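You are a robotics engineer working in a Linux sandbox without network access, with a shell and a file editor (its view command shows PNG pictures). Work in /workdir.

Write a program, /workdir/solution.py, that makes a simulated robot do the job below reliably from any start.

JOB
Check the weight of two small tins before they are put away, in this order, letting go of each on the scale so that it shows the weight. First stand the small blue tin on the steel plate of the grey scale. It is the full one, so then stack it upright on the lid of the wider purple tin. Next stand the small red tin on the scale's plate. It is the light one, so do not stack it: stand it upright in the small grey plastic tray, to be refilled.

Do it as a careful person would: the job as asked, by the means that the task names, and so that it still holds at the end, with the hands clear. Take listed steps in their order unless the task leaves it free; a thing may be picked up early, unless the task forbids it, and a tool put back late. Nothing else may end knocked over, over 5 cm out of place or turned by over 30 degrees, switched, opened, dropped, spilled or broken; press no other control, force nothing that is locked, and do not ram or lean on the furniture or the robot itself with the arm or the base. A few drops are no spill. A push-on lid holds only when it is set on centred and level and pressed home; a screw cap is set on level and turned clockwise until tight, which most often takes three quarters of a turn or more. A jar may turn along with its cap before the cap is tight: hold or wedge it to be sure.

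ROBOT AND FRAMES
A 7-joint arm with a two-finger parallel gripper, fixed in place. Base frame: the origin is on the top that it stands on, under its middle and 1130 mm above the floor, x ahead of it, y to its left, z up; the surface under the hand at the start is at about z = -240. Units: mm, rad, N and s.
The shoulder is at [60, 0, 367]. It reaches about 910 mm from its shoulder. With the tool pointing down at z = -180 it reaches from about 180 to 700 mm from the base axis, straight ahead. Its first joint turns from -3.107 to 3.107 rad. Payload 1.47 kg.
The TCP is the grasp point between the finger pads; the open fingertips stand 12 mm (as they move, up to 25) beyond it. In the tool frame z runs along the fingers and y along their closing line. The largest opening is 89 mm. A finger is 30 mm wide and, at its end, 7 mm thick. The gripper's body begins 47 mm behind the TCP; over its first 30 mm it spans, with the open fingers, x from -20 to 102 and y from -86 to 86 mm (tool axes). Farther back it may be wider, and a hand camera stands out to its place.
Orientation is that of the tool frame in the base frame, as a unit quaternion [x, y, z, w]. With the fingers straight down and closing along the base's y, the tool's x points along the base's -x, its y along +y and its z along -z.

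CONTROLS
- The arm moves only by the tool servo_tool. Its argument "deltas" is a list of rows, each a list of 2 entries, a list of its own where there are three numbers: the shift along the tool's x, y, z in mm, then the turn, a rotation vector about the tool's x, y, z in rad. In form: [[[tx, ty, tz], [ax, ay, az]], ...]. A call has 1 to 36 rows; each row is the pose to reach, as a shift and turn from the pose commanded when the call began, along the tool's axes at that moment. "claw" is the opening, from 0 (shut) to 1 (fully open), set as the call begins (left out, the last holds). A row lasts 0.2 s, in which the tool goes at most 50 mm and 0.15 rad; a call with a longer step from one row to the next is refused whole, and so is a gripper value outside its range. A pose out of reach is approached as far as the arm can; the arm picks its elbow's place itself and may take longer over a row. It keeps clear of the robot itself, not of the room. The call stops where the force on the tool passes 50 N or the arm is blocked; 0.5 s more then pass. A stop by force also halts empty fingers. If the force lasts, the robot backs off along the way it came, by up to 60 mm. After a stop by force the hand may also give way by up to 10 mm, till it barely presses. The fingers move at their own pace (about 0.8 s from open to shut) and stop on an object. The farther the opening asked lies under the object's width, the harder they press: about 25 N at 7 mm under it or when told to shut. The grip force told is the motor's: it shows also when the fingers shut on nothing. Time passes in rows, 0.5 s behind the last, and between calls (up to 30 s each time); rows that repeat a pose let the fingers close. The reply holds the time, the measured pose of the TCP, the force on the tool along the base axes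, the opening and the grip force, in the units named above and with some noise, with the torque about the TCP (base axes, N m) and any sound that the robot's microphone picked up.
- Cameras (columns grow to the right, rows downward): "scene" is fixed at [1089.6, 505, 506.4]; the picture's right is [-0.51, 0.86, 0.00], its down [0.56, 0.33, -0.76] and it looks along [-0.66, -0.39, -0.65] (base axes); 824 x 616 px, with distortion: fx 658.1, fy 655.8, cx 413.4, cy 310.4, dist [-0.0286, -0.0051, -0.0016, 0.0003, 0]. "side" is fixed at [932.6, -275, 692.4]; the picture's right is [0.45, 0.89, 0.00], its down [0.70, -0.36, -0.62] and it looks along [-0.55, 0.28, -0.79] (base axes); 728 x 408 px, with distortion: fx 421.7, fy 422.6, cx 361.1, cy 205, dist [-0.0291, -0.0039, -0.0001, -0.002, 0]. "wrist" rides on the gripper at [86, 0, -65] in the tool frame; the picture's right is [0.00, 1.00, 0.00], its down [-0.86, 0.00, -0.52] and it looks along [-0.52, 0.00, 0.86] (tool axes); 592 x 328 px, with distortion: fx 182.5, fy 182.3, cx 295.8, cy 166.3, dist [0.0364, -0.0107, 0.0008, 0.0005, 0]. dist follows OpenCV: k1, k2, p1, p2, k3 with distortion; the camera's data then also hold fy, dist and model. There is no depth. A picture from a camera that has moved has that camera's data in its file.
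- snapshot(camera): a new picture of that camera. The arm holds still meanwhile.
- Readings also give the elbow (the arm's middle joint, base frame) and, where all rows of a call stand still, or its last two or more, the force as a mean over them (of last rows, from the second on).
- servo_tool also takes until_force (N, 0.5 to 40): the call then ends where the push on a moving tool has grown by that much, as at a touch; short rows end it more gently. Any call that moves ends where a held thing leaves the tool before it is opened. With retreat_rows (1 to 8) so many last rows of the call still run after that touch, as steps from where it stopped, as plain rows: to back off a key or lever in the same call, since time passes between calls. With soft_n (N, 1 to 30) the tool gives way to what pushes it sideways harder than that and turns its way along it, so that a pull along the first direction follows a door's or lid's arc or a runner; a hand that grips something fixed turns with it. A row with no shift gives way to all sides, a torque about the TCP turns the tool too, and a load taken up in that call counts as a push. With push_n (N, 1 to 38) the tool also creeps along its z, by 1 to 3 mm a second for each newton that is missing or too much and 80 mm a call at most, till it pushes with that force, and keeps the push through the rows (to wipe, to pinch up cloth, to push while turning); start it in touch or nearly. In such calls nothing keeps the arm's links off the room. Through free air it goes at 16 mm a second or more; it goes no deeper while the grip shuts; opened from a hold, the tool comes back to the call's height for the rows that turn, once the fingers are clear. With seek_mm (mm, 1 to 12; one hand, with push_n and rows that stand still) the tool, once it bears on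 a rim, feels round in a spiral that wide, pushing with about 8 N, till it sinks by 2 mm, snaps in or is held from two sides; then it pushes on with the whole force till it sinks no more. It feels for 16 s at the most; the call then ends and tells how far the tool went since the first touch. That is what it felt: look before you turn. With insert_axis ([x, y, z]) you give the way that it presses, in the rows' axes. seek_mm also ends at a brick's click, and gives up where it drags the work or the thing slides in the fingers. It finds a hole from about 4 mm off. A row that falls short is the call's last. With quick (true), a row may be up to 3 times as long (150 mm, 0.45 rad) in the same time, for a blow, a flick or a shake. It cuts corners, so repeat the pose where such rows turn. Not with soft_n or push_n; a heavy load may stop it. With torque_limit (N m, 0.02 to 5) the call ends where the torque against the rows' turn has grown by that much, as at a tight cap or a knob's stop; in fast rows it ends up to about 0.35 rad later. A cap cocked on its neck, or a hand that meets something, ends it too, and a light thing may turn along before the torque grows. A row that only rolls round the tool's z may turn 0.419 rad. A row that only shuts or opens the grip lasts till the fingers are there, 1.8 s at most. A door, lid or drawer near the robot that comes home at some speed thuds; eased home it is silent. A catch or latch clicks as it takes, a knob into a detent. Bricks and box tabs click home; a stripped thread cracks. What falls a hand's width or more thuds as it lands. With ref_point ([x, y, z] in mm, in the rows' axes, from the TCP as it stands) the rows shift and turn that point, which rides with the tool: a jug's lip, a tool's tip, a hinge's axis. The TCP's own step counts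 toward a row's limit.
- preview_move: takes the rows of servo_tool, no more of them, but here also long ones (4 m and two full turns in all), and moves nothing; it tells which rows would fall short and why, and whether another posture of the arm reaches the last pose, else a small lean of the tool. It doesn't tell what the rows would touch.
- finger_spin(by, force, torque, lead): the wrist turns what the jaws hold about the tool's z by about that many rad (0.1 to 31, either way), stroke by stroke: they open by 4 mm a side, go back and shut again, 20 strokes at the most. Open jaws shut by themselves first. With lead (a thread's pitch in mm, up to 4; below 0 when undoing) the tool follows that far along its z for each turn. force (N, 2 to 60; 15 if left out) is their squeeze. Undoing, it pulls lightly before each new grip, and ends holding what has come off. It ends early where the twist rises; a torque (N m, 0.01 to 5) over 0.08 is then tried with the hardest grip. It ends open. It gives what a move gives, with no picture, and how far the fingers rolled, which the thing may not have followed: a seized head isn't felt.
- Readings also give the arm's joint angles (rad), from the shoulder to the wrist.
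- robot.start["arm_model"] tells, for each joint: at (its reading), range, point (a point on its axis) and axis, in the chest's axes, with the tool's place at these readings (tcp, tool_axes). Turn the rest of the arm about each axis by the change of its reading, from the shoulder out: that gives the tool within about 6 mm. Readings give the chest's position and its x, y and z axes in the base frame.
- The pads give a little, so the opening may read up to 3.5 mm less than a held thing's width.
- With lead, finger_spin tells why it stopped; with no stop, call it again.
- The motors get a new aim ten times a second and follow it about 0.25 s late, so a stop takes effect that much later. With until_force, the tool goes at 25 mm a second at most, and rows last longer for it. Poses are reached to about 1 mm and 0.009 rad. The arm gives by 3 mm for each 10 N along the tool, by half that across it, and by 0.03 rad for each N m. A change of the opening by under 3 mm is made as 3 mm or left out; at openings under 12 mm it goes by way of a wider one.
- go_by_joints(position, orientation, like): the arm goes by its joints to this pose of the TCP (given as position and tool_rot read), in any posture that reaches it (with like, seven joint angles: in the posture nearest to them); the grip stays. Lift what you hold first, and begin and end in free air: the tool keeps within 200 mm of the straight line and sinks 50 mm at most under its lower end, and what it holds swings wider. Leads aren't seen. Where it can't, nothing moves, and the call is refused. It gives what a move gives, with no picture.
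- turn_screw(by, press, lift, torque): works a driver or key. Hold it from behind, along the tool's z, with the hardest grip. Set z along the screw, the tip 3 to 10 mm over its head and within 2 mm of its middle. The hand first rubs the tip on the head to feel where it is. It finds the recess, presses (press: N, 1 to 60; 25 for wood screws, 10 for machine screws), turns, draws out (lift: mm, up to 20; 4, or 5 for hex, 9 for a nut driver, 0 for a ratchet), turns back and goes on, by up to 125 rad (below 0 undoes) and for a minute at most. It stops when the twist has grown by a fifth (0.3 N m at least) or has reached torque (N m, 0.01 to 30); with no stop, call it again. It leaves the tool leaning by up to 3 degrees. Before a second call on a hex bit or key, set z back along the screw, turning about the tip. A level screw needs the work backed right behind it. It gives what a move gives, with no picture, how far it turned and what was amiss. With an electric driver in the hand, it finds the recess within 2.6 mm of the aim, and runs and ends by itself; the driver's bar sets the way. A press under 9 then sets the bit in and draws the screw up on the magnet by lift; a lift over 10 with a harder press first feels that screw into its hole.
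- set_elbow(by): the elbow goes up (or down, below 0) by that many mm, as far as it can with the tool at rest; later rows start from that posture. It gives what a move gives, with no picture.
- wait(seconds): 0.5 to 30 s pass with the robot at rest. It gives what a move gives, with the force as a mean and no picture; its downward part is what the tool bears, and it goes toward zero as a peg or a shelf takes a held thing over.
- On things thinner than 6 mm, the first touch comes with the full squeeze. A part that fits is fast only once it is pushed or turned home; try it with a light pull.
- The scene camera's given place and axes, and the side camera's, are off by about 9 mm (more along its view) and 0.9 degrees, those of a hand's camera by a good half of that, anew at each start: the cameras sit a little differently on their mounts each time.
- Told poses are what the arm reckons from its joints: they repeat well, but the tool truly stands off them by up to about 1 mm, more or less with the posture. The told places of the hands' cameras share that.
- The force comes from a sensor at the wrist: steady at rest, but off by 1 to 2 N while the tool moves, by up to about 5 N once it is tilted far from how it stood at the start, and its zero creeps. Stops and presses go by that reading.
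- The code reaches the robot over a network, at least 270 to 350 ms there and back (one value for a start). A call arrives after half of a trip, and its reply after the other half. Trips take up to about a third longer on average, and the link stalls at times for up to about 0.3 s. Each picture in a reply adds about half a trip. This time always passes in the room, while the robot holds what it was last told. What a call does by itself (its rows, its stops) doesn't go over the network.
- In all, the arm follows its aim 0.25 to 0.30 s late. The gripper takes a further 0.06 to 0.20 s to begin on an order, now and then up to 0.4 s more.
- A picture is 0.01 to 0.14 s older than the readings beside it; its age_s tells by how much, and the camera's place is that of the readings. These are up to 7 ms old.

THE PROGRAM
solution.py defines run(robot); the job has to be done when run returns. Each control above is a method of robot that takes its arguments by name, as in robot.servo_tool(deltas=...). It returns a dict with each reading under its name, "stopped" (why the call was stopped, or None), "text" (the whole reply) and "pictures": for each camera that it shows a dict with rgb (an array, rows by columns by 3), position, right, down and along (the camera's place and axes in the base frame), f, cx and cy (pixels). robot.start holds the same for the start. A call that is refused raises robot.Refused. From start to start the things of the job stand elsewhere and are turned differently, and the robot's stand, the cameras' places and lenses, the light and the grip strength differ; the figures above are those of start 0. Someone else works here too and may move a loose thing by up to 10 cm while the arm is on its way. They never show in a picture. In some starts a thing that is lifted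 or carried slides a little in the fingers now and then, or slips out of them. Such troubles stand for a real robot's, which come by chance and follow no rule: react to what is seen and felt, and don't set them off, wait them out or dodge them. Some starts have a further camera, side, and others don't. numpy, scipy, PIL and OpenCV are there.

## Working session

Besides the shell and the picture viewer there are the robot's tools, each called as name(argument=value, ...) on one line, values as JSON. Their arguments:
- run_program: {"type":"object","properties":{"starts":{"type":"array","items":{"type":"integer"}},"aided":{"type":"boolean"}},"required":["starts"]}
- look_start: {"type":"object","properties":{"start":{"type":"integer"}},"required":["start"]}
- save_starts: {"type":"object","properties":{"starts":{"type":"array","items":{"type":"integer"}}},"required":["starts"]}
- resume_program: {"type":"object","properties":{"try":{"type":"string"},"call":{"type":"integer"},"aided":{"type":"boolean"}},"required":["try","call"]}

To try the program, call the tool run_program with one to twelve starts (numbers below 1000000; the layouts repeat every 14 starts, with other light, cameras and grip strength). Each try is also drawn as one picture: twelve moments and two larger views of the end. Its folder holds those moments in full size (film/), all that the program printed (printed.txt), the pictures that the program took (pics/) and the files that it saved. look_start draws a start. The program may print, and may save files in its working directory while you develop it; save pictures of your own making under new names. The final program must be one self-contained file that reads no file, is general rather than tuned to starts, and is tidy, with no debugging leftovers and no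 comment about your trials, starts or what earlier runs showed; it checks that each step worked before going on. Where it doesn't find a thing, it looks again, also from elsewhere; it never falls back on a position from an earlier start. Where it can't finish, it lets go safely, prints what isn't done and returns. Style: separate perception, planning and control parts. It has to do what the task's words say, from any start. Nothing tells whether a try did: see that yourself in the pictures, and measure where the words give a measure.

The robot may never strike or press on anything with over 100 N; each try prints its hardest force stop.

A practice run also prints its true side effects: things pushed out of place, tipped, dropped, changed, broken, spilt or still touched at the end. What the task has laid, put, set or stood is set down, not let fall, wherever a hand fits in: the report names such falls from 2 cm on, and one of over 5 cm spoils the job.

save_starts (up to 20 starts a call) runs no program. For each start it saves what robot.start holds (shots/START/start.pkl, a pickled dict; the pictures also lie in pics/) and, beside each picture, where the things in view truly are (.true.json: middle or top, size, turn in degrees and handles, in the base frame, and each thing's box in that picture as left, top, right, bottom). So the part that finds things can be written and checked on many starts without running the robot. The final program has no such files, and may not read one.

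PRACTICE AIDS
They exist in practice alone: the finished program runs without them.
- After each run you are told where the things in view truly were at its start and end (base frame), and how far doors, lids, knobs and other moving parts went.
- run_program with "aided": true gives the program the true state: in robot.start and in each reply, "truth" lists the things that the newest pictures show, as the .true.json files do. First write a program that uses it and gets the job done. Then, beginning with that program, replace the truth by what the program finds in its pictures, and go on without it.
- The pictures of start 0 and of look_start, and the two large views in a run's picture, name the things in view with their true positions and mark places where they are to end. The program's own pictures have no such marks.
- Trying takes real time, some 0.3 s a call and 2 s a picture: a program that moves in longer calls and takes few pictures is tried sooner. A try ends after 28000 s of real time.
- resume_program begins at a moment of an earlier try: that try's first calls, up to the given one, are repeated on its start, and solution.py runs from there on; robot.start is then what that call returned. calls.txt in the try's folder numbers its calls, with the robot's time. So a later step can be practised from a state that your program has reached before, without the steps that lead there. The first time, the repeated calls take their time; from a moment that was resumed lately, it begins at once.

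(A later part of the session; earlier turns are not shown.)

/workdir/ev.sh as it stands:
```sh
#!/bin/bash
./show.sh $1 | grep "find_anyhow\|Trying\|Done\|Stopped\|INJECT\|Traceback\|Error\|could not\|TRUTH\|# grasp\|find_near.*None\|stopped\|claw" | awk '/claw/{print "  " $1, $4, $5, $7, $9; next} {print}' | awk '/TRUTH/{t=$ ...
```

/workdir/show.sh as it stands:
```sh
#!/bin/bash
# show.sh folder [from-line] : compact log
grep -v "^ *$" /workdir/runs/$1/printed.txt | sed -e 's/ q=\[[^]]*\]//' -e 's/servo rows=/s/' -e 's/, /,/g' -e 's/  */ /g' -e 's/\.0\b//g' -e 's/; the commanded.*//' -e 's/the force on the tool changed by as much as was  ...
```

run_program(starts=[2,10,12,1,3], aided=true)

```text
start 2: the program ran to its end; ended at 519 s after 215 calls; force stops 0; side effects: none; picture: runs/011_start2/film.png
truly, at the start (base frame, mm): tin of metal polish middle [528.0, 320.0, -210.0], turned -117.0 degrees; scale pan top [672.0, 191.0, -194.0], turned 135.0 degrees; tin of car wax middle [375.0, 82.0, -215.0], turned 41.0 degrees; tin of valve compound middle [398.0, 398.0, -215.0], turned 138.0 degrees; screw tray top [558.0, -262.0, -236.0], turned -71.0 degrees; long pipe clamp middle [117.0, 499.0, -201.0], turned -45.0 degrees; middle pipe clamp tail stop middle [124.0, 180.0, -198.0], slid to 0.0 (shut 0.0, open 540.0)
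truly, at the end (base frame, mm): tin of metal polish middle [375.0, 81.0, -160.0], turned -145.0 degrees; scale pan top [672.0, 191.0, -194.0], turned 135.0 degrees; tin of car wax middle [375.0, 82.0, -215.0], turned 42.0 degrees; tin of valve compound middle [561.0, -262.0, -211.0], turned -178.0 degrees; screw tray top [558.0, -262.0, -236.0], turned -71.0 degrees; sanding blank middle [587.0, -7.0, -225.0], turned -65.0 degrees; middle pipe clamp tail stop middle [124.0, 180.0, -198.0], slid to 0.0 (shut 0.0, open 540.0); hex nut middle [156.0, -198.0, 4.0], turned -135.0 degrees; hex nut middle [191.0, -233.0, 5.0], turned -135.0 degrees; hex nut middle [226.0, -269.0, 5.0], turned -135.0 degrees; scale plate middle [672.0, 191.0, -197.0], slid to 0.4 (shut 0.0, open 8.0); bench scale middle [686.0, 205.0, -216.0], turned 135.0 degrees
truly, parts that move: middle pipe clamp tail stop slides from 0 (shut) to 540 (open) mm: 0 at the start, 0 to 0 on the way, 0 at the end; tare button slides from 0 (shut) to 6 (open) mm: -0 at the start, -0 to -0 on the way, -0 at the end; scale plate slides from 0 (shut) to 8 (open) mm: 0.4 at the start, 0.4 to 0.7 on the way, 0.4 at the end; tailstock crank turns from 0 (shut) to 1440 (open) degrees: 0 at the start, 0 to 0 on the way, 0 at the end; lathe mandrel turns from 0 (shut) to 360 (open) degrees: 0 at the start, 0 to 0 on the way, 0 at the end; lathe speed dial turns from 0 (shut) to 180 (open) degrees: 0 at the start, 0 to 0 on the way, 0 at the end; lathe switch turns from 0 (shut) to 50 (open) degrees: -0 at the start, -0 to -0 on the way, -0 at the end; short pipe clamp tail stop slides from 0 (shut) to 370 (open) mm: 0 at the start, 0 to 0 on the way, 0 at the end

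start 10: the program ran to its end; ended at 567 s after 221 calls; force stops 0; side effects: none; picture: runs/011_start10/film.png
truly, at the start (base frame, mm): tin of metal polish middle [463.0, 511.0, -210.0], turned -116.0 degrees; scale pan top [672.0, 191.0, -194.0], turned 135.0 degrees; tin of car wax middle [416.0, 40.0, -215.0], turned 42.0 degrees; tin of valve compound middle [358.0, 420.0, -215.0], turned 129.0 degrees; screw tray top [529.0, -177.0, -236.0], turned -60.0 degrees; hex nut middle [226.0, -269.0, 5.0], turned -135.0 degrees; hex nut middle [191.0, -233.0, 5.0], turned -135.0 degrees; hex nut middle [156.0, -198.0, 4.0], turned -135.0 degrees; screw tray middle [529.0, -177.0, -225.0], turned -60.0 degrees; lathe mandrel middle [713.0, -376.0, 50.0], turned to 0.0 degrees (shut 0.0, open 360.0); sanding blank middle [587.0, -7.0, -225.0], turned -65.0 degrees; lathe speed dial middle [515.0, -479.0, 10.0], turned to 0.0 degrees (shut 0.0, open 180.0)
truly, at the end (base frame, mm): tin of metal polish middle [416.0, 39.0, -160.0], turned 150.0 degrees; scale pan top [672.0, 191.0, -194.0], turned 135.0 degrees; tin of car wax middle [416.0, 40.0, -215.0], turned 42.0 degrees; tin of valve compound middle [531.0, -178.0, -211.0], turned -125.0 degrees; screw tray top [529.0, -177.0, -236.0], turned -60.0 degrees; sanding blank middle [587.0, -7.0, -225.0], turned -66.0 degrees; hex nut middle [156.0, -198.0, 4.0], turned -135.0 degrees; hex nut middle [191.0, -233.0, 5.0], turned -135.0 degrees; hex nut middle [226.0, -269.0, 5.0], turned -135.0 degrees; screw tray middle [529.0, -177.0, -225.0], turned -60.0 degrees; middle pipe clamp tail stop middle [124.0, 180.0, -198.0], slid to 0.0 (shut 0.0, open 540.0); scale plate middle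 [672.0, 191.0, -197.0], slid to 0.4 (shut 0.0, open 8.0); bench scale middle [686.0, 205.0, -216.0], turned 135.0 degrees
truly, parts that move: lathe mandrel turns from 0 (shut) to 360 (open) degrees: 0 at the start, 0 to 0 on the way, 0 at the end; lathe speed dial turns from 0 (shut) to 180 (open) degrees: 0 at the start, 0 to 0 on the way, 0 at the end; tare button slides from 0 (shut) to 6 (open) mm: -0 at the start, -0 to -0 on the way, -0 at the end; scale plate slides from 0 (shut) to 8 (open) mm: 0.4 at the start, 0.4 to 0.7 on the way, 0.4 at the end; tailstock crank turns from 0 (shut) to 1440 (open) degrees: 0 at the start, 0 to 0 on the way, 0 at the end; lathe switch turns from 0 (shut) to 50 (open) degrees: -0 at the start, -0 to -0 on the way, -0 at the end; middle pipe clamp tail stop slides from 0 (shut) to 540 (open) mm: 0 at the start, 0 to 0 on the way, 0 at the end; short pipe clamp tail stop slides from 0 (shut) to 370 (open) mm: 0 at the start, 0 to 0 on the way, 0 at the end

start 12: the program ran to its end; ended at 827 s after 333 calls; force stops 0; side effects: none; picture: runs/011_start12/film.png
truly, at the start (base frame, mm): tin of metal polish middle [508.0, 297.0, -210.0], turned -56.0 degrees; scale pan top [672.0, 191.0, -194.0], turned 135.0 degrees; tin of car wax middle [403.0, 49.0, -215.0], turned -135.0 degrees; tin of valve compound middle [486.0, 443.0, -215.0], turned 124.0 degrees; screw tray top [637.0, -197.0, -236.0], turned -75.0 degrees; lathe mandrel middle [713.0, -376.0, 50.0], turned to 0.0 degrees (shut 0.0, open 360.0); lathe speed dial middle [515.0, -479.0, 10.0], turned to 0.0 degrees (shut 0.0, open 180.0); screw tray middle [637.0, -197.0, -225.0], turned -75.0 degrees; hex nut middle [226.0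, -269.0, 5.0], turned -135.0 degrees; tailstock crank middle [985.0, -104.0, 61.0], turned to 0.0 degrees (shut 0.0, open 1440.0); sanding blank middle [587.0, -7.0, -225.0], turned -65.0 degrees; lathe switch middle [475.0, -461.0, -178.0], turned to -0.0 degrees (shut 0.0, open 50.0); hex nut middle [191.0, -233.0, 5.0], turned -135.0 degrees
truly, at the end (base frame, mm): tin of metal polish middle [401.0, 45.0, -160.0], turned 5.0 degrees; scale pan top [672.0, 191.0, -194.0], turned 135.0 degrees; tin of car wax middle [397.0, 46.0, -215.0], turned -135.0 degrees; tin of valve compound middle [640.0, -199.0, -211.0], turned -21.0 degrees; screw tray top [639.0, -199.0, -236.0], turned -76.0 degrees; sanding blank middle [586.0, -6.0, -225.0], turned -66.0 degrees; hex nut middle [156.0, -198.0, 4.0], turned -135.0 degrees; hex nut middle [191.0, -233.0, 5.0], turned -135.0 degrees; hex nut middle [226.0, -269.0, 5.0], turned -135.0 degrees; scale plate middle [672.0, 191.0, -197.0], slid to 0.4 (shut 0.0, open 8.0); middle pipe clamp tail stop middle [124.0, 180.0, -198.0], slid to 0.0 (shut 0.0, open 540.0); bench scale middle [686.0, 205.0, -216.0], turned 135.0 degrees; screw tray middle [639.0, -199.0, -225.0], turned -76.0 degrees
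truly, parts that move: lathe mandrel turns from 0 (shut) to 360 (open) degrees: 0 at the start, 0 to 0 on the way, 0 at the end; lathe speed dial turns from 0 (shut) to 180 (open) degrees: 0 at the start, 0 to 0 on the way, 0 at the end; tailstock crank turns from 0 (shut) to 1440 (open) degrees: 0 at the start, 0 to 0 on the way, 0 at the end; lathe switch turns from 0 (shut) to 50 (open) degrees: -0 at the start, -0 to -0 on the way, -0 at the end; tare button slides from 0 (shut) to 6 (open) mm: -0 at the start, -0 to -0 on the way, -0 at the end; scale plate slides from 0 (shut) to 8 (open) mm: 0.4 at the start, 0.4 to 0.7 on the way, 0.4 at the end; middle pipe clamp tail stop slides from 0 (shut) to 540 (open) mm: 0 at the start, 0 to 0 on the way, 0 at the end; short pipe clamp tail stop slides from 0 (shut) to 370 (open) mm: 0 at the start, 0 to 0 on the way, 0 at the end

start 1: the program ran to its end; ended at 1619 s after 566 calls; force stops 0; side effects: tin valve compound tipped; tin valve compound was dropped, not set down; picture: runs/011_start1/film.png
truly, at the start (base frame, mm): tin of metal polish middle [439.0, 467.0, -210.0], turned -146.0 degrees; scale pan top [672.0, 191.0, -194.0], turned 135.0 degrees; tin of car wax middle [429.0, 31.0, -215.0], turned 116.0 degrees; tin of valve compound middle [486.0, 350.0, -215.0], turned -154.0 degrees; screw tray top [600.0, -250.0, -236.0], turned 76.0 degrees; hex nut middle [226.0, -269.0, 5.0], turned -135.0 degrees; hex nut middle [191.0, -233.0, 5.0], turned -135.0 degrees; hex nut middle [156.0, -198.0, 4.0], turned -135.0 degrees; lathe speed dial middle [515.0, -479.0, 10.0], turned to 0.0 degrees (shut 0.0, open 180.0); lathe mandrel middle [713.0, -376.0, 50.0], turned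 to 0.0 degrees (shut 0.0, open 360.0); lathe switch middle [475.0, -461.0, -178.0], turned to -0.0 degrees (shut 0.0, open 50.0); screw tray middle [600.0, -250.0, -225.0], turned 76.0 degrees
truly, at the end (base frame, mm): tin of metal polish middle [428.0, 33.0, -160.0], turned -54.0 degrees; scale pan top [672.0, 191.0, -194.0], turned 135.0 degrees; tin of car wax middle [428.0, 32.0, -215.0], turned 116.0 degrees; tin of valve compound middle [692.0, -236.0, -203.0], turned 102.0 degrees; screw tray top [591.0, -271.0, -236.0], turned 66.0 degrees; lathe mandrel middle [713.0, -376.0, 50.0], turned to 0.0 degrees (shut 0.0, open 360.0); tailstock crank middle [985.0, -104.0, 61.0], turned to 0.0 degrees (shut 0.0, open 1440.0); sanding blank middle [560.0, -23.0, -225.0], turned -44.0 degrees; hex bolt middle [813.0, 39.0, -232.0], turned -95.0 degrees; screw tray middle [591.0, -271.0, -225.0], turned 66.0 degrees; scale plate middle [672.0, 191.0, -197.0], slid to 0.4 (shut 0.0, open 8.0); bench scale middle [686.0, 205.0, -216.0], turned 135.0 degrees; cedar offcut middle [1027.0, -34.0, -230.0], turned -48.0 degrees; lathe speed dial middle [515.0, -479.0, 10.0], turned to 0.0 degrees (shut 0.0, open 180.0)
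truly, parts that move: lathe speed dial turns from 0 (shut) to 180 (open) degrees: 0 at the start, 0 to 0 on the way, 0 at the end; lathe mandrel turns from 0 (shut) to 360 (open) degrees: 0 at the start, 0 to 0 on the way, 0 at the end; lathe switch turns from 0 (shut) to 50 (open) degrees: -0 at the start, -0 to -0 on the way, -0 at the end; tare button slides from 0 (shut) to 6 (open) mm: -0 at the start, -0 to -0 on the way, -0 at the end; scale plate slides from 0 (shut) to 8 (open) mm: 0.4 at the start, 0.4 to 0.6 on the way, 0.4 at the end; tailstock crank turns from 0 (shut) to 1440 (open) degrees: 0 at the start, 0 to 0 on the way, 0 at the end; middle pipe clamp tail stop slides from 0 (shut) to 540 (open) mm: 0 at the start, 0 to 0 on the way, 0 at the end; short pipe clamp tail stop slides from 0 (shut) to 370 (open) mm: 0 at the start, 0 to 0 on the way, 0 at the end

start 3: the program ran to its end; ended at 1054 s after 411 calls; force stops 0; side effects: none; picture: runs/011_start3/film.png
truly, at the start (base frame, mm): tin of metal polish middle [462.0, 449.0, -210.0], turned 7.0 degrees; scale pan top [672.0, 262.0, -194.0], turned 135.0 degrees; tin of car wax middle [403.0, 120.0, -215.0], turned -135.0 degrees; tin of valve compound middle [602.0, 468.0, -215.0], turned 63.0 degrees; screw tray top [571.0, -218.0, -236.0], turned -20.0 degrees; middle pipe clamp tail stop middle [124.0, 251.0, -198.0], slid to 0.0 (shut 0.0, open 540.0)
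truly, at the end (base frame, mm): tin of metal polish middle [404.0, 120.0, -160.0], turned -56.0 degrees; scale pan top [672.0, 261.0, -194.0], turned 135.0 degrees; tin of car wax middle [403.0, 120.0, -215.0], turned -135.0 degrees; tin of valve compound middle [608.0, 474.0, -215.0], turned 53.0 degrees; screw tray top [571.0, -218.0, -236.0], turned -20.0 degrees; tare button middle [711.0, 406.0, -184.0], slid to -0.0 (shut 0.0, open 6.0); scale plate middle [672.0, 261.0, -197.0], slid to 0.4 (shut 0.0, open 8.0); bench scale middle [686.0, 276.0, -216.0], turned 135.0 degrees
truly, parts that move: middle pipe clamp tail stop slides from 0 (shut) to 540 (open) mm: 0 at the start, 0 to 0 on the way, 0 at the end; tare button slides from 0 (shut) to 6 (open) mm: -0 at the start, -0 to -0 on the way, -0 at the end; scale plate slides from 0 (shut) to 8 (open) mm: 0.4 at the start, 0.4 to 0.8 on the way, 0.4 at the end; tailstock crank turns from 0 (shut) to 1440 (open) degrees: 0 at the start, 0 to 0 on the way, 0 at the end; lathe mandrel turns from 0 (shut) to 360 (open) degrees: 0 at the start, 0 to 0 on the way, 0 at the end; lathe speed dial turns from 0 (shut) to 180 (open) degrees: 0 at the start, 0 to 0 on the way, 0 at the end; lathe switch turns from 0 (shut) to 50 (open) degrees: -0 at the start, -0 to -0 on the way, -0 at the end
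```

```bash
cd /workdir; ./ev.sh 011_start3 | cut -c1-110 | uniq | awk 'NR<=150'
```

```text
 TRUTH tray ((571,-218,-236),None) -20
 grasp [ 461.5 449. -204.5] turn 0 lean 0 scale
 grasp [ 461.3 448.3 -204.5] turn 0 lean 0 scale
 35 s5 t=118.8 p=[461.1,447.1,-139.3] F=[0,0.2,-0.2] op=53.8/0 stopped in row 5: the held thing left the tool
Trying again: a move was stopped in row 5: the held thing left the tool
 find_anyhow blue tin c=[ 461.8 447.6 -210.5] s=0.71
 grasp [ 461.8 447.6 -204.5] turn 0 lean 0 scale
 grasp [ 461.2 447.1 -204.5] turn 0 lean 0 scale
 TRUTH blue ((649,237,-120),0) -23
 INJECT shift
Trying again: the blue tin has shifted in the fingers.
 TRUTH blue ((471,351,-120),0) -5
 60 s27 {'until_force': 4} t=177.5 p=[470.1,351,-203.1] F=[0.2,0.2,-1.7] op=72.9/28.5 stopped in row 23: TOUCH
 grasp [ 470. 350. -204.5] turn 50 lean 0 scale
 find_near None
 grasp [ 470.7 350.1 -204.5] turn 50 lean 0 scale
 70 s11 t=197.6 p=[552.7,306.5,-113.6] F=[0.2,0,0.1] op=53.8/0.1 stopped in row 6: the held thing left the too
 TRUTH blue ((528,338,-210),0) -39
Trying again: a move was stopped in row 6: the held thing left the tool
 find_anyhow blue tin c=[ 527.9 337.6 -210.5] s=0.72
 grasp [ 527.9 337.6 -204.5] turn -60 lean 0 scale
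 grasp [ 526.6 338. -204.5] turn -50 lean 0 scale
 TRUTH blue ((639,261,-118),0) -51
 96 s17 {'until_force': 4} t=258.6 p=[638.5,260.5,-158.8] F=[-0.1,0.2,-0.7] op=72.5/28 stopped in row 15: TOUC
 find_near None
Done: the blue tin was stood on the scale.
 grasp [ 638.4 259.6 -158.5] turn -50 lean 0 purple tin
 find_near None
 grasp [ 638.1 259.4 -158.5] turn -50 lean 0 purple tin
 TRUTH blue ((638,259,-165),0) -51
 INJECT slide 21
Trying again: the blue tin slid in the fingers as it was lifted.
 find_anyhow blue tin c=[ 638.6 258.4 -164.5] s=0.71
 grasp [ 638.6 258.4 -158.5] turn 40 lean 0 purple tin
 find_near None
 grasp [ 638.8 257.8 -158.5] turn 40 lean 0 purple tin
 132 s4 t=343.5 p=[639.2,258.1,-112.5] F=[0.3,0.8,1.7] op=53.4/0.6 stopped in row 4: the held thing left the t
 TRUTH blue ((642,258,-165),0) -52
Trying again: a move was stopped in row 4: the held thing left the tool
 find_anyhow blue tin c=[ 642.6 257.9 -164.5] s=0.71
 grasp [ 642.6 257.9 -158.5] turn 40 lean 0 purple tin
 find_near None
 grasp [ 642.3 257.3 -158.5] turn 40 lean 0 purple tin
 TRUTH blue ((404,121,-115),0) -56
 156 s17 {'until_force': 4} t=400.2 p=[402.8,117.7,-153] F=[0.2,0.1,-1.8] op=74.1/27.8 stopped in row 14: TOUC
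 TRUTH blue ((404,119,-160),0) -56
Done: the blue tin was stood on the purple tin.
 grasp [ 590.7 457.9 -193.5] turn 0 lean 33 scale
 grasp [ 589.8 456.6 -193.5] turn 0 lean 33 scale
 INJECT slide 16
 TRUTH red ((606,470,-213),3) 60
 170 s3 t=424.7 p=[589.8,455.6,-144.9] F=[0.6,-0.2,0.3] op=53.8/0 stopped in row 3: the held thing left the to
 TRUTH red ((608,474,-215),0) 53
Trying again: a move was stopped in row 3: the held thing left the tool
 find_anyhow red tin c=[ 608.5 473.7 -215.5] s=0.73
 grasp TROUBLE no clear grip of the red tin was found
Trying again: no clear grip of the red tin was found.
 find_anyhow red tin c=[ 608.6 473.8 -215.5] s=0.74
 grasp TROUBLE no clear grip of the red tin was found
Trying again: no clear grip of the red tin was found.
 find_anyhow red tin c=[ 608.5 473.8 -215.5] s=0.74
 grasp TROUBLE no clear grip of the red tin was found
Trying again: no clear grip of the red tin was found.
 find_anyhow red tin c=[ 608.4 473.8 -215.5] s=0.73
 grasp TROUBLE no clear grip of the red tin was found
Trying again: no clear grip of the red tin was found.
 find_anyhow red tin c=[ 608.4 473.7 -215.5] s=0.73
 grasp TROUBLE no clear grip of the red tin was found
Trying again: no clear grip of the red tin was found.
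 find_anyhow red tin c=[ 608.5 473.7 -215.5] s=0.74
 grasp TROUBLE no clear grip of the red tin was found
Trying again: no clear grip of the red tin was found.
 find_anyhow red tin c=[ 608.5 473.7 -215.5] s=0.73
 grasp TROUBLE no clear grip of the red tin was found
Trying again: no clear grip of the red tin was found.
 find_anyhow red tin c=[ 608.4 473.7 -215.5] s=0.74
 grasp TROUBLE no clear grip of the red tin was found
Trying again: no clear grip of the red tin was found.
 find_anyhow red tin c=[ 608.5 473.7 -215.5] s=0.74
 grasp TROUBLE no clear grip of the red tin was found
Trying again: no clear grip of the red tin was found.
 find_anyhow red tin c=[ 608.5 473.7 -215.5] s=0.74
 grasp TROUBLE no clear grip of the red tin was found
Trying again: no clear grip of the red tin was found.
 find_anyhow red tin c=[ 608.5 473.7 -215.5] s=0.73
 grasp TROUBLE no clear grip of the red tin was found
Trying again: no clear grip of the red tin was found.
 find_anyhow red tin c=[ 608.5 473.7 -215.5] s=0.74
 grasp TROUBLE no clear grip of the red tin was found
Trying again: no clear grip of the red tin was found.
 find_anyhow red tin c=[ 608.5 473.7 -215.5] s=0.73
 grasp TROUBLE no clear grip of the red tin was found
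Trying again: no clear grip of the red tin was found.
 find_anyhow red tin c=[ 608.5 473.7 -215.5] s=0.73
 grasp TROUBLE no clear grip of the red tin was found
Trying again: no clear grip of the red tin was found.
 find_anyhow red tin c=[ 608.5 473.7 -215.5] s=0.73
 grasp TROUBLE no clear grip of the red tin was found
Trying again: no clear grip of the red tin was found.
 find_anyhow red tin c=[ 608.5 473.8 -215.5] s=0.74
 grasp TROUBLE no clear grip of the red tin was found
Trying again: no clear grip of the red tin was found.
 find_anyhow red tin c=[ 608.5 473.8 -215.5] s=0.74
 grasp TROUBLE no clear grip of the red tin was found
Trying again: no clear grip of the red tin was found.
 find_anyhow red tin c=[ 608.4 473.7 -215.5] s=0.73
 grasp TROUBLE no clear grip of the red tin was found
Trying again: no clear grip of the red tin was found.
 find_anyhow red tin c=[ 608.5 473.8 -215.5] s=0.74
 grasp TROUBLE no clear grip of the red tin was found
Trying again: no clear grip of the red tin was found.
Stopped: 20 attempts did not stand the red tin on the scale.
```

```bash
cd /workdir && ./ev.sh 011_start1 | cut -c1-110 | grep -v "find_near None" | uniq | awk 'NR<=130'
```

```text
 TRUTH tray ((600,-250,-236),None) 76
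 grasp [ 436.9 468.2 -204.3] turn 0 lean 0 scale
 grasp [ 437.5 466.9 -204.3] turn 0 lean 0 scale
 TRUTH blue ((484,408,-119),0) -153
 INJECT drop at [ 483. 407. -225.] gap 15
 TRUTH blue ((466,437,-203),90) 179
Trying again: a move was stopped: the held thing left the tool (injected).
 find_anyhow blue tin c=[ 465.7 438.2 -203.4] ax=[ 0.03 1. -0.04] s=0.78
 grasp [ 465.6 438.1 -203.7] turn 41 lean 0 bench
 grasp [ 464.8 437.5 -203.7] turn 40 lean 0 bench
 TRUTH blue ((469,260,-140),90) 124
 63 s27 {'until_force': 4} t=179.2 p=[468.6,259.4,-203.3] F=[0,0.1,-2] op=74.3/24.3 stopped in row 16: TOUCH
 grasp [ 473.6 262.2 -190.5] turn -0 lean -17 bench
 grasp [ 475.6 264.3 -189.2] turn 1 lean -29 bench
 TRUTH blue ((471,261,-134),21) 122
 74 s27 {'until_force': 4} t=204.2 p=[461.5,253.1,-186.7] F=[-0.1,-0.1,-2] op=74/23.5 stopped in row 17: TOUCH
 TRUTH blue ((471,260,-199),20) 122
 TRUTH blue ((464,253,-210),0) 127
 grasp [ 470. 260. -204.3] turn 50 lean 0 scale
 grasp [ 466.4 264. -204.3] turn 50 lean 0 scale
 TRUTH blue ((535,225,-118),0) 121
Trying again: the arm fell short of a pose.
 TRUTH blue ((552,216,-78),0) 110
 TRUTH blue ((567,211,-37),0) 118
 TRUTH blue ((468,249,-146),0) 126
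 91 s27 {'until_force': 4} t=240.1 p=[471.8,257.8,-204.6] F=[-0.1,0.6,-1.8] op=73.6/24.2 stopped in row 17: TO
 TRUTH blue ((471,248,-210),0) 126
 grasp [ 470. 260. -204.3] turn -80 lean 0 scale
 grasp [ 462.6 258.4 -204.3] turn -80 lean 0 scale
 TRUTH blue ((657,179,-117),0) 111
 105 s17 {'until_force': 4} t=272.9 p=[654.5,193.4,-158.5] F=[-0.2,0.8,-0.6] op=73.3/23.8 stopped in row 15: T
 TRUTH blue ((661,182,-164),0) 111
Done: the blue tin was stood on the scale.
 grasp [ 658.5 183. -158.3] turn -50 lean 0 purple tin
 grasp [ 659. 182.5 -158.3] turn -50 lean 0 purple tin
 TRUTH blue ((416,75,-115),0) 100
 INJECT drop at [ 414. 76. -225.] gap -3
 TRUTH blue ((347,129,-203),90) 14
Trying again: a move was stopped: the held thing left the tool (injected).
 find_anyhow blue tin c=[ 344.7 132.3 -204.6] ax=[-0.27 0.96 0.02] s=0.75
 grasp [ 344.3 133.6 -200.2] turn 80 lean -17 bench
 grasp [ 344.5 130.1 -200.2] turn 77 lean -17 bench
 TRUTH blue ((471,257,-132),33) -27
 146 s27 {'until_force': 4} t=370.1 p=[466.8,257.3,-190.3] F=[-0.2,0.1,-1.8] op=72.4/23.8 stopped in row 16: T
 TRUTH blue ((469,258,-195),33) -27
 TRUTH blue ((451,236,-210),0) -29
 grasp [ 470. 260. -204.] turn -80 lean 0 purple tin
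 grasp [ 448.8 236.3 -204.3] turn -150 lean 0 purple tin
 grasp [ 450.1 236.9 -204.3] turn -150 lean 0 purple tin
 TRUTH blue ((428,35,-114),0) -55
 165 s17 {'until_force': 4} t=412.9 p=[427.5,33.1,-154.2] F=[-0.2,0.6,-1.7] op=74/23.9 stopped in row 14: TOUC
 TRUTH blue ((428,33,-160),0) -54
 find_anyhow blue tin c=[ 425.9 33. -160.3] s=0.76
Done: the blue tin was stood on the purple tin.
 grasp [ 483.6 350. -214.3] turn -50 lean 0 scale
 grasp [ 484.3 349.9 -214.3] turn -50 lean 0 scale
 TRUTH red ((536,302,-123),0) -161
 INJECT drop at [ 535. 302. -225.] gap 15
Trying again: a move was stopped: the held thing left the tool (injected).
 find_anyhow red tin c=[ 534.3 302.4 -215.3] s=0.73
 grasp [ 534.3 302.4 -214.3] turn -50 lean 0 scale
 grasp [ 534.7 302.7 -214.3] turn -50 lean 0 scale
 TRUTH red ((655,194,-123),0) -176
 214 s17 {'until_force': 4} t=535.7 p=[652,189.8,-168.4] F=[-0.3,0.4,-0.3] op=74/23.6 stopped in row 16: TOUCH
 TRUTH red ((653,189,-169),0) -176
Done: the red tin was stood on the scale.
 grasp [ 651.3 189.5 -147.3] turn -70 lean 0 tray
 grasp [ 651.9 190.3 -147.3] turn -70 lean 0 tray
 TRUTH red ((634,43,-124),0) 169
 INJECT drop at [ 634. 43. -225.] gap 15
 TRUTH red ((672,-150,-203),90) 102
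 TRUTH tray ((591,-271,-236),None) 66
Trying again: a move was stopped: the held thing left the tool (injected).
 find_anyhow None
 find_anyhow red tin c=[ 691.1 -238.9 -205.1] ax=[0.98 0.21 0.01] s=0.74
 grasp TROUBLE no clear grip of the red tin was found
Trying again: no clear grip of the red tin was found.
 find_anyhow red tin c=[ 685.5 -234.8 -204.5] ax=[-0.98 -0.18 0.04] s=0.76
 grasp TROUBLE no clear grip of the red tin was found
Trying again: no clear grip of the red tin was found.
 find_anyhow red tin c=[ 685.7 -235.1 -204.4] ax=[-0.98 -0.17 0.03] s=0.77
 grasp TROUBLE no clear grip of the red tin was found
Trying again: no clear grip of the red tin was found.
 find_anyhow red tin c=[ 685.3 -235.5 -204.1] ax=[-0.98 -0.18 0.06] s=0.77
 grasp TROUBLE no clear grip of the red tin was found
Trying again: no clear grip of the red tin was found.
 find_anyhow red tin c=[ 685.5 -235.9 -204.5] ax=[-0.98 -0.18 0.04] s=0.77
 grasp TROUBLE no clear grip of the red tin was found
Trying again: no clear grip of the red tin was found.
 find_anyhow red tin c=[ 685.6 -236.1 -204.3] ax=[-0.98 -0.18 0.05] s=0.77
 grasp TROUBLE no clear grip of the red tin was found
Trying again: no clear grip of the red tin was found.
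 find_anyhow red tin c=[ 685.5 -235.6 -204.5] ax=[-0.98 -0.18 0.05] s=0.77
 grasp TROUBLE no clear grip of the red tin was found
Trying again: no clear grip of the red tin was found.
 find_anyhow red tin c=[ 685.4 -235.3 -204. ] ax=[-0.98 -0.18 0.05] s=0.76
 grasp TROUBLE no clear grip of the red tin was found
Trying again: no clear grip of the red tin was found.
 find_anyhow red tin c=[ 685.6 -235.3 -204. ] ax=[-0.98 -0.18 0.04] s=0.77
 grasp TROUBLE no clear grip of the red tin was found
Trying again: no clear grip of the red tin was found.
 find_anyhow red tin c=[ 685.6 -234.8 -204. ] ax=[-0.98 -0.17 0.04] s=0.77
 grasp TROUBLE no clear grip of the red tin was found
Trying again: no clear grip of the red tin was found.
 find_anyhow red tin c=[ 685.4 -235. -203.6] ax=[-0.98 -0.18 0.05] s=0.77
 grasp TROUBLE no clear grip of the red tin was found
Trying again: no clear grip of the red tin was found.
 find_anyhow red tin c=[ 685.6 -234.4 -204.3] ax=[-0.98 -0.17 0.03] s=0.76
 grasp TROUBLE no clear grip of the red tin was found
Trying again: no clear grip of the red tin was found.
 find_anyhow red tin c=[ 685.6 -235.1 -203.5] ax=[-0.98 -0.18 0.04] s=0.77
 grasp TROUBLE no clear grip of the red tin was found
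Trying again: no clear grip of the red tin was found.
 find_anyhow red tin c=[ 685.8 -236.2 -205. ] ax=[-0.98 -0.18 0.04] s=0.77
 grasp TROUBLE no clear grip of the red tin was found
Trying again: no clear grip of the red tin was found.
 find_anyhow red tin c=[ 685.5 -234.5 -204.4] ax=[-0.98 -0.17 0.04] s=0.77
 grasp TROUBLE no clear grip of the red tin was found
Trying again: no clear grip of the red tin was found.
 find_anyhow red tin c=[ 685.7 -235.2 -203.7] ax=[-0.98 -0.17 0.04] s=0.77
 grasp TROUBLE no clear grip of the red tin was found
Trying again: no clear grip of the red tin was found.
 find_anyhow red tin c=[ 685.8 -235. -203.1] ax=[-0.98 -0.18 0.04] s=0.76
 grasp TROUBLE no clear grip of the red tin was found
Trying again: no clear grip of the red tin was found.
 find_anyhow red tin c=[ 685.6 -235.9 -204.3] ax=[-0.98 -0.18 0.04] s=0.77
 grasp TROUBLE no clear grip of the red tin was found
Trying again: no clear grip of the red tin was found.
 find_anyhow red tin c=[ 685.5 -234.2 -205. ] ax=[-0.98 -0.17 0.04] s=0.76
 grasp TROUBLE no clear grip of the red tin was found
```

```bash
cd /workdir && grep -v "^ *$" runs/011_start1/printed.txt | awk '/^ 7[4-9] /{f=1} f{print} /^ 106 /{exit}' | sed -e 's/servo rows=/s/' -e 's/, /,/g' -e 's/  */ /g' | grep -v "find_near\|snap" | cut -c1-190; for s in 2 10 12; do echo == $s; ./ev.sh 011_start$s | grep "Trying\|INJECT\|Done\|find_anyhow\|TROUBLE" | cut -c1-100; done
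```

```text
 74 s27 {'until_force': 4} t=204.2 p=[461.5,253.1,-186.7] F=[-0.1,-0.1,-2.0] op=74.0/23.5 q=[ 1.02 1.71 -0.41 1.84 -0.01 -1.02 0.66] stopped in row 17: the force on the tool changed by as mu
 TRUTH blue ((471.0,260.0,-199.0),20) 122.0
 75 s1 {'claw': 1.0} t=205.7 p=[461.7,253.3,-186.5] F=[-0.3,-0.1,0.1] op=88.7/0.0 q=[ 1.02 1.71 -0.41 1.84 -0.01 -1.02 0.66] 
 TRUTH blue ((464.0,253.0,-210.0),0) 127.0
 76 s5 t=207.5 p=[461.3,253.4,-113.0] F=[-0.2,-0.1,-0.1] op=88.7/0.1 q=[ 1.06 1.49 -0.46 2.1 -0.09 -1.06 0.68] 
 # grasp 0.5s [ 470. 260. -204.3] turn 50 lean 0 scale
 # path 0.0s z=-113 vias=0
 77 s12 t=211.3 p=[470.0,260.5,-135.3] F=[0.0,0.2,0.0] op=88.7/0.1 q=[ 0.9 1.59 -0.75 1.15 -1.96 -0.83 1.6 ] 
 # grasp 0.4s [ 466.4 264. -204.3] turn 50 lean 0 scale
 79 s17 {'until_force': 6} t=217.5 p=[466.7,263.1,-204.7] F=[-0.2,0.3,0.1] op=88.7/0.0 q=[ 0.79 1.92 -0.87 0.63 -1.96 -0.89 1.87] 
 80 s1 {'claw': 0.6067415730337079} t=219.0 p=[466.7,263.3,-204.4] F=[-0.3,0.7,0.1] op=73.6/24.1 q=[ 0.79 1.92 -0.87 0.63 -1.96 -0.89 1.87] 
 TRUTH blue ((466.0,253.0,-210.0),0) 127.0
 82 s5 t=221.4 p=[465.6,262.4,-139.6] F=[-0.3,0.3,-1.5] op=73.6/23.8 q=[ 0.92 1.61 -0.76 1.14 -1.95 -0.83 1.61] 
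 # follow 0.0s blue tin c=[ 0.6 -0. 6.2] ax=[-0.01 -0. -1. ] hd=137 s=0.90
 # release 0.1s [ 650.7 189.8 -158.1] turn 50 lean -1
 # path 0.0s z=-113 vias=0
 84 s11 t=224.4 p=[536.8,235.1,-112.8] F=[-0.8,0.4,-1.8] op=73.6/23.6 q=[ 0.64 1.82 -1.03 0.51 -1.93 -1.09 1.94] 
 TRUTH blue ((535.0,225.0,-118.0),0) 121.0
Trying again: the arm fell short of a pose.
 85 s3 t=225.9 p=[535.9,234.9,-72.7] F=[-0.2,0.0,-1.9] op=73.6/24.2 q=[ 0.74 1.6 -0.85 0.88 -2.06 -1.01 1.8 ] 
 # release 0.1s [ 650.3 190.2 -158.1] turn 0 lean -1
 # path 0.0s z=-73 vias=0
 86 s12 t=227.5 p=[556.1,226.0,-72.3] F=[-0.1,0.1,-2.1] op=73.6/23.6 q=[ 0.56 1.77 -0.99 0.42 -2.04 -1.16 2.17] 
 TRUTH blue ((552.0,216.0,-78.0),0) 110.0
Trying again: the arm fell short of a pose.
 87 s3 t=229.1 p=[555.4,227.0,-31.9] F=[-0.3,0.3,-1.8] op=73.6/23.7 q=[ 0.72 1.57 -0.93 0.85 -2.04 -1.11 1.97] 
 TRUTH blue ((552.0,218.0,-38.0),0) 110.0
 # release 0.1s [ 651.1 189.9 -158.1] turn 100 lean -1
 # path 0.0s z=-32 vias=0
 88 s13 t=230.9 p=[569.1,221.3,-31.9] F=[-0.1,0.4,-2.0] op=73.6/23.9 q=[ 0.6 1.73 -1.21 0.51 -1.82 -1.26 1.95] 
 TRUTH blue ((567.0,211.0,-37.0),0) 118.0
Trying again: the arm fell short of a pose.
 89 s3 t=232.5 p=[569.4,221.0,8.0] F=[-0.4,0.2,-2.0] op=73.6/23.6 q=[ 0.73 1.62 -1.22 0.8 -1.79 -1.29 1.8 ] 
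 # release 0.0s [ 469.9 259.5 -204.1] turn 50 lean -1
 # path 0.0s z=8 vias=0
 90 s12 t=235.9 p=[469.5,259.3,-140.0] F=[-0.2,0.3,-1.9] op=73.6/23.8 q=[ 1.02 1.74 -1. 1.14 -1.66 -0.99 1.56] 
 TRUTH blue ((468.0,249.0,-146.0),0) 126.0
 91 s27 {'until_force': 4} t=240.1 p=[471.8,257.8,-204.6] F=[-0.1,0.6,-1.8] op=73.6/24.2 q=[ 0.78 2.01 -1.14 0.52 -1.73 -0.99 1.92] stopped in row 17: the force on the tool changed by as muc
 TRUTH blue ((471.0,248.0,-210.0),0) 126.0
 92 s1 {'claw': 1.0} t=241.6 p=[472.5,258.9,-204.8] F=[-0.2,0.4,0.0] op=88.7/0.1 q=[ 0.77 2.02 -1.16 0.49 -1.73 -0.99 1.94] 
 93 s5 t=243.5 p=[472.3,258.6,-135.1] F=[0.0,0.2,-0.1] op=88.7/0.0 q=[ 1.01 1.74 -1.02 1.13 -1.67 -1.01 1.57] 
 # grasp 0.4s [ 470. 260. -204.3] turn -80 lean 0 scale
 # path 0.0s z=170 vias=0
 94 s10 t=246.8 p=[517.5,287.3,169.9] F=[0.0,0.3,0.1] op=88.7/0.1 q=[ 1.04 1.3 -1.29 1.12 -1.94 -1.44 1.69] 
 95 go_by rows=0 t=250.7 p=[516.7,287.1,169.7] F=[-0.2,0.3,0.2] op=88.7/0.0 q=[ 0.56 0.44 0. 1.94 -0. 0.77 1.4 ] 
 # path 0.0s z=170 vias=0
 96 s10 t=253.8 p=[470.6,261.0,-135.1] F=[0.0,0.4,0.0] op=88.7/0.1 q=[ 0.57 1.14 -0. 1.87 0.02 0.12 1.39] 
 # grasp 0.4s [ 462.6 258.4 -204.3] turn -80 lean 0 scale
 98 s17 {'until_force': 6} t=260.0 p=[463.1,258.4,-204.2] F=[-0.1,0.2,0.1] op=88.7/0.2 q=[0.57 1.36 0. 1.7 0.03 0.09 1.36] 
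 99 s1 {'claw': 0.6067415730337079} t=261.6 p=[463.1,258.3,-204.4] F=[0.2,0.4,0.3] op=73.3/23.9 q=[0.57 1.36 0. 1.7 0.03 0.09 1.36] 
 TRUTH blue ((472.0,250.0,-210.0),0) 127.0
 101 s5 t=263.9 p=[462.5,258.4,-139.0] F=[-0.2,0.4,-2.0] op=73.3/24.2 q=[0.57 1.14 0. 1.88 0.04 0.12 1.35] 
 # follow 0.0s blue tin c=[ 0.1 -0. 6.2] ax=[-0.01 0.01 -1. ] hd=9 s=0.98
 # release 0.1s [ 650.9 190.4 -157.9] turn -80 lean -1
 # path 0.0s z=-113 vias=0
 103 s12 t=268.0 p=[650.6,189.6,-111.6] F=[0.0,0.5,-1.6] op=73.3/24.0 q=[ 0.33 1.33 -0.03 1.25 0.07 0.56 1.35] 
 TRUTH blue ((657.0,179.0,-117.0),0) 111.0
 # follow 0.0s blue tin c=[0.1 0. 6.2] ax=[-0.01 0.01 -1. ] hd=9 s=0.96
 # release 0.1s [ 653.7 192.9 -157.9] turn -80 lean -1
 105 s17 {'until_force': 4} t=272.9 p=[654.5,193.4,-158.5] F=[-0.2,0.8,-0.6] op=73.3/23.8 q=[ 0.33 1.52 -0.03 1.04 0.07 0.58 1.36] stopped in row 15: the force on the tool changed by as much
 TRUTH blue ((661.0,182.0,-164.0),0) 111.0
 106 s1 {'claw': 1.0} t=274.3 p=[654.5,193.4,-158.6] F=[0.0,0.5,0.2] op=88.7/0.1 q=[ 0.33 1.52 -0.03 1.04 0.07 0.58 1.36] 
== 2
 INJECT drop at [ 558. 289. -226.] gap 15
Trying again: a move was stopped: the held thing left the tool (injected).
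 find_anyhow blue tin c=[ 554.1 286.7 -211. ] s=0.76
Done: the blue tin was stood on the scale.
 INJECT drop at [ 327. 70. -226.] gap -0
Trying again: a move was stopped: the held thing left the tool (injected).
 find_anyhow blue tin c=[ 310.6 42.1 -170.8] ax=[-0.69 -0.38 0.62] s=0.76
Done: the blue tin was stood on the purple tin.
 INJECT shift
Trying again: the red tin has shifted in the fingers.
Done: the red tin was stood on the scale.
 INJECT drop at [ 599. -70. -226.] gap 4
Trying again: a move was stopped: the held thing left the tool (injected).
 find_anyhow red tin c=[ 625.3 -135.3 -204.1] ax=[ 0.35 -0.93 -0.07] s=0.79
Done: the red tin was stood on the tray.
== 10
 find_anyhow blue tin c=[ 380.6 559.4 -212.3] s=0.77
 INJECT slide 28
Trying again: the blue tin slid in the fingers as it was lifted.
 find_anyhow blue tin c=[ 380.4 558.8 -212.3] s=0.77
Done: the blue tin was stood on the scale.
 INJECT shift
Trying again: the blue tin has shifted in the fingers.
Done: the blue tin was stood on the purple tin.
 INJECT drop at [ 476. 327. -227.] gap 15
Trying again: a move was stopped: the held thing left the tool (injected).
 find_anyhow red tin c=[ 482.5 333.8 -217.3] s=0.73
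Done: the red tin was stood on the scale.
 INJECT drop at [ 576. -39. -227.] gap 0
Trying again: a move was stopped: the held thing left the tool (injected).
 find_anyhow red tin c=[ 503.1 -51.4 -203.5] ax=[-0.93 -0.37 0.07] s=0.76
Done: the red tin was stood on the tray.
== 12
Trying again: the blue tin slid in the fingers as it was lifted.
 find_anyhow blue tin c=[ 509.2 297.5 -208.6] s=0.73
 INJECT drop at [ 545. 270. -224.] gap 15
Trying again: a move was stopped: the held thing left the tool (injected).
 find_anyhow blue tin c=[ 477.1 329.9 -200.8] ax=[-0.75 0.65 -0.09] s=0.77
 find_anyhow blue tin c=[ 494.4 263.7 -200.2] ax=[-0.71 -0.7 0.02] s=0.75
Done: the blue tin was stood on the scale.
 INJECT drop at [ 461. 94. -224.] gap 15
Trying again: a move was stopped: the held thing left the tool (injected).
 find_anyhow blue tin c=[ 470.1 86.4 -183.2] ax=[0.52 0.4 0.75] s=0.75
Done: the blue tin was stood on the purple tin.
Trying again: the fingers did not close on the red tin.
 find_anyhow red tin c=[ 409.5 434.9 -213.6] s=0.71
 INJECT drop at [ 549. 295. -224.] gap 15
Trying again: a move was stopped: the held thing left the tool (injected).
 find_anyhow red tin c=[ 538.2 291.1 -213.6] s=0.73
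Trying again: a move was stopped in row 5: the held thing left the tool
 find_anyhow red tin c=[ 531. 282.5 -213.6] s=0.72
Done: the red tin was stood on the scale.
 INJECT drop at [ 640. -125. -224.] gap -5
Trying again: a move was stopped: the held thing left the tool (injected).
 find_anyhow red tin c=[ 628.5 -71.6 -201.5] ax=[-0.35 0.94 -0.05] s=0.76
Trying again: the red tin slid in the fingers as it was lifted.
 find_anyhow red tin c=[ 450.4 278.2 -213.6] s=0.73
Done: the red tin was stood on the tray.
```

```bash
cd /workdir && ./show.sh 011_start12 | grep -B7 -A1 "slid in the fingers as it was lifted\.$\|did not close" | cut -c1-130; echo; ./show.sh 011_start1 | awk '/^ ?77 /{f=1} f{print} /^ ?108 /{exit}' | grep "snap\|find_near.*blue\|None"; ./show.sh 011_start1 | awk '/^ ?165 /{f=1} f{print} /^ ?172 /{exit}'; cat dev/f1.py; cat dev/near3.py
```

```text
 32 s5 t=114.4 p=[505.2,295.6,-138] F=[-0.4,0.2,-2.7] op=73.9/22 
 33 snap wrist
 # follow 0.0s blue tin c=[ 1.8 -0.1 40. ] ax=[ 0. 0. -1.] hd=35 s=0.80
 34 s24 {'until_force': 4} t=118.5 p=[506.4,296.1,-174.4] F=[0.1,0.4,-2.1] op=73.9/22.1 stopped in row 14: TOUCH
 TRUTH blue ((510,298,-210),0) -56
 35 s1 {'claw': 1} t=120 p=[506.5,296,-174.4] F=[0.1,0.1,-0.3] op=88.8/0.1 
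 36 s3 t=121.6 p=[505.8,295.6,-133.8] F=[-0.4,-0.1,-0.3] op=88.8/0.1 
Trying again: the blue tin slid in the fingers as it was lifted.
 37 s1 {'claw': 1} t=122.7 p=[506.3,295.9,-133.8] F=[-0.4,0.1,-0.3] op=88.8/0 
--
 175 s13 t=438.7 p=[483,443.7,-142.4] F=[-0.2,0,-0.3] op=88.8/0.1 
 176 snap wrist
 # find_near 0.6s red tin c=[ 485.7 442.4 -213.6] ax=[0. 0. 1.] hd=-4 s=0.77
 # grasp 0.4s [ 485.7 442.4 -212.6] turn 0 lean 0 scale
 177 s16 {'until_force': 6} t=444.2 p=[485.8,442.4,-212.7] F=[-0.4,-0.2,-0.2] op=88.8/0.1 
 TRUTH red ((410,436,-215),0) 124
 178 s1 {'claw': 0.6067415730337079} t=445.9 p=[485.9,442.3,-212.7] F=[-0.6,-0.2,-0.2] op=54/0.1 
Trying again: the fingers did not close on the red tin.
 179 s1 {'claw': 1} t=447.3 p=[485.9,442.4,-212.7] F=[-0.5,-0.3,-0.2] op=88.8/0 
--
 299 snap wrist
 # follow 0.0s red tin c=[-0.2 -0.3 37.1] ax=[-0. -0. -1.] hd=87 s=0.86
 300 s24 {'until_force': 4} t=748.1 p=[451.8,278.2,-178.5] F=[-0.6,-0.4,-2.2] op=72/22.2 stopped in row 12: TOUCH
 TRUTH red ((452,279,-214),1) -18
 301 s1 {'claw': 1} t=749.5 p=[450.7,277.6,-178.7] F=[-0.6,-0.7,-0.2] op=88.8/0 
 TRUTH red ((452,279,-215),0) -18
 302 s3 t=751.2 p=[450.6,277.5,-143.5] F=[-0.5,-0.5,-0.3] op=88.8/0.1 
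Trying again: the red tin slid in the fingers as it was lifted.
 303 s1 {'claw': 1} t=752.2 p=[450.8,277.7,-143.6] F=[-0.4,-0.5,-0.3] op=88.8/0.1 

 78 snap wrist
 # find_near 0.3s blue tin c=[ 466.4 264. -210.3] ax=[-0. -0. 1.] hd=-54 s=0.53
 81 snap wrist
 83 snap wrist
 97 snap wrist
 # find_near 0.5s blue tin c=[ 462.6 258.4 -210.3] ax=[ 0. -0. 1.] hd=-56 s=0.55
 100 snap wrist
 102 snap wrist
 104 snap wrist
 165 s17 {'until_force': 4} t=412.9 p=[427.5,33.1,-154.2] F=[-0.2,0.6,-1.7] op=74/23.9 stopped in row 14: TOUCH
 TRUTH blue ((428,33,-160),0) -54
 166 s1 {'claw': 1} t=414.5 p=[427.5,33,-154.1] F=[-0.4,0.7,0.3] op=88.7/0 
 167 s5 t=416.4 p=[428.2,32.9,-85.1] F=[-0.1,0.4,0.2] op=88.7/0 
 168 wait rows=0 t=417.7 p=[428.1,33,-85.5] F=[-0.1,0.6,0.4] op=88.7/0.1 
 169 snap wrist
 # find_near 0.1s None
 # find_near 0.8s None
 # path 0.0s z=170 vias=0
 170 s11 t=422.2 p=[598.2,47.2,169.8] F=[-0.2,0.5,0.3] op=88.7/0.1 
 171 go_by rows=0 t=426.1 p=[597.3,48.1,169.7] F=[-0.3,0.4,0.5] op=88.7/0.1 
 # path 0.0s z=170 vias=0
 172 s10 t=428.9 p=[439.9,34.7,-30.1] F=[-0.3,0.4,0.5] op=88.7/0.1 
from common import *
# crops round the true place of a tin in chosen views
ims=[]
for a in sys.argv[1:]:
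    f,name,ns=a.split(':');lo,hi=map(int,ns.split('-'));T={}
    for v in replay('runs/'+f):
        T.update(v.truth)
        if lo<=v.n<=hi:
            t=T[NAMES[name+' tin']];th=S.Thing(np.array(t['centre'],float),np.eye(3),S.RED)
            q=v.project(th.centre)
            if not(0<q[0]<v.rgb.shape[1] and 0<q[1]<v.rgb.shape[0]): continue
            d=np.linalg.norm(v.placed()[0]-th.centre);size=int(125*v.matrix[0,0]/d)
            im=cv2.resize(crop(v,[th],size=size,zoom=4,cols=()),(200,200));cv2.putText(im,f'{v.camera[:2]}{v.n} t{t.get("tilt")}',(3,12),0,.45,(0,255,0),1);ims.append(im)
savegrid(ims,6,'pics/v1.png')
from nearset import *
# every close view: score at the true place and best false one, for every thing near the hand
for f in sys.argv[1:]:
    room=loadroom('runs/'+f);b=room.bench;T={};rows={}
    lines=open(f'runs/{f}/printed.txt').read().split('\n');ns=set()
    for l in lines:
        if ' snap wrist' in l: n=int(l.split()[0])
        if '# find_near' in l: ns.add(n)
    for v in replay('runs/'+f):
        T.update(v.truth)
        if v.camera!='wrist' or v.n not in ns or (f=='009_start4' and v.n>100) or (f=='008_start3' and v.n>60): continue
        th={sh:tr(T,sh,b) for sh in S.SHAPES};held=[sh for sh in S.CARRIED if v.reading['grasp_force']>10 and np.linalg.norm(th[sh].centre-v.hand.centre)<45]
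        if any((T[NAMES[sh.name]].get('tilt') or 0)>5 for sh in S.CARRIED): continue
        for sh in S.SHAPES: room.things[sh]=th[sh]
        v=S.without_things(v,[th[sh] for sh in held])
        for sh in S.SHAPES:
            t=th[sh]
            if sh in held or S.flat_distance(t.centre,v.hand.centre)>170: continue
            u=v if sh in S.CARRIED else S.without_things(v,[th[c] for c in S.CARRIED if c not in held])
            sup=room.supports(sh,t.centre-130,t.centre+130);r=S.find_near(t,u,sup)
            fa=S.best_of(S.find_standing(sh,[S.without_things(u,[t])],*s) for s in sup)
            rows.setdefault(sh.name[:3]+('' if S.flat_distance(t.centre,v.hand.centre)<70 else '~'),[]).append((v.n,r and r.score,r and np.linalg.norm(r.centre-t.centre),fa.score if fa else 0))
    out=f
    for k,r in sorted(rows.items()):
        ok=[x for x in r if x[1]]
        out+='\n   %-4s n%d '%(k,len(r))+('min %.2f err %.0f '%(min(x[1] for x in ok),max(x[2] for x in ok)) if ok else '')+'false %.2f'%max(x[3] for x in r)+(' miss %s'%[x[0] for x in r if not x[1]] if len(ok)<len(r) else '')
    print(out.replace('\n   ',' |'),flush=True)
```

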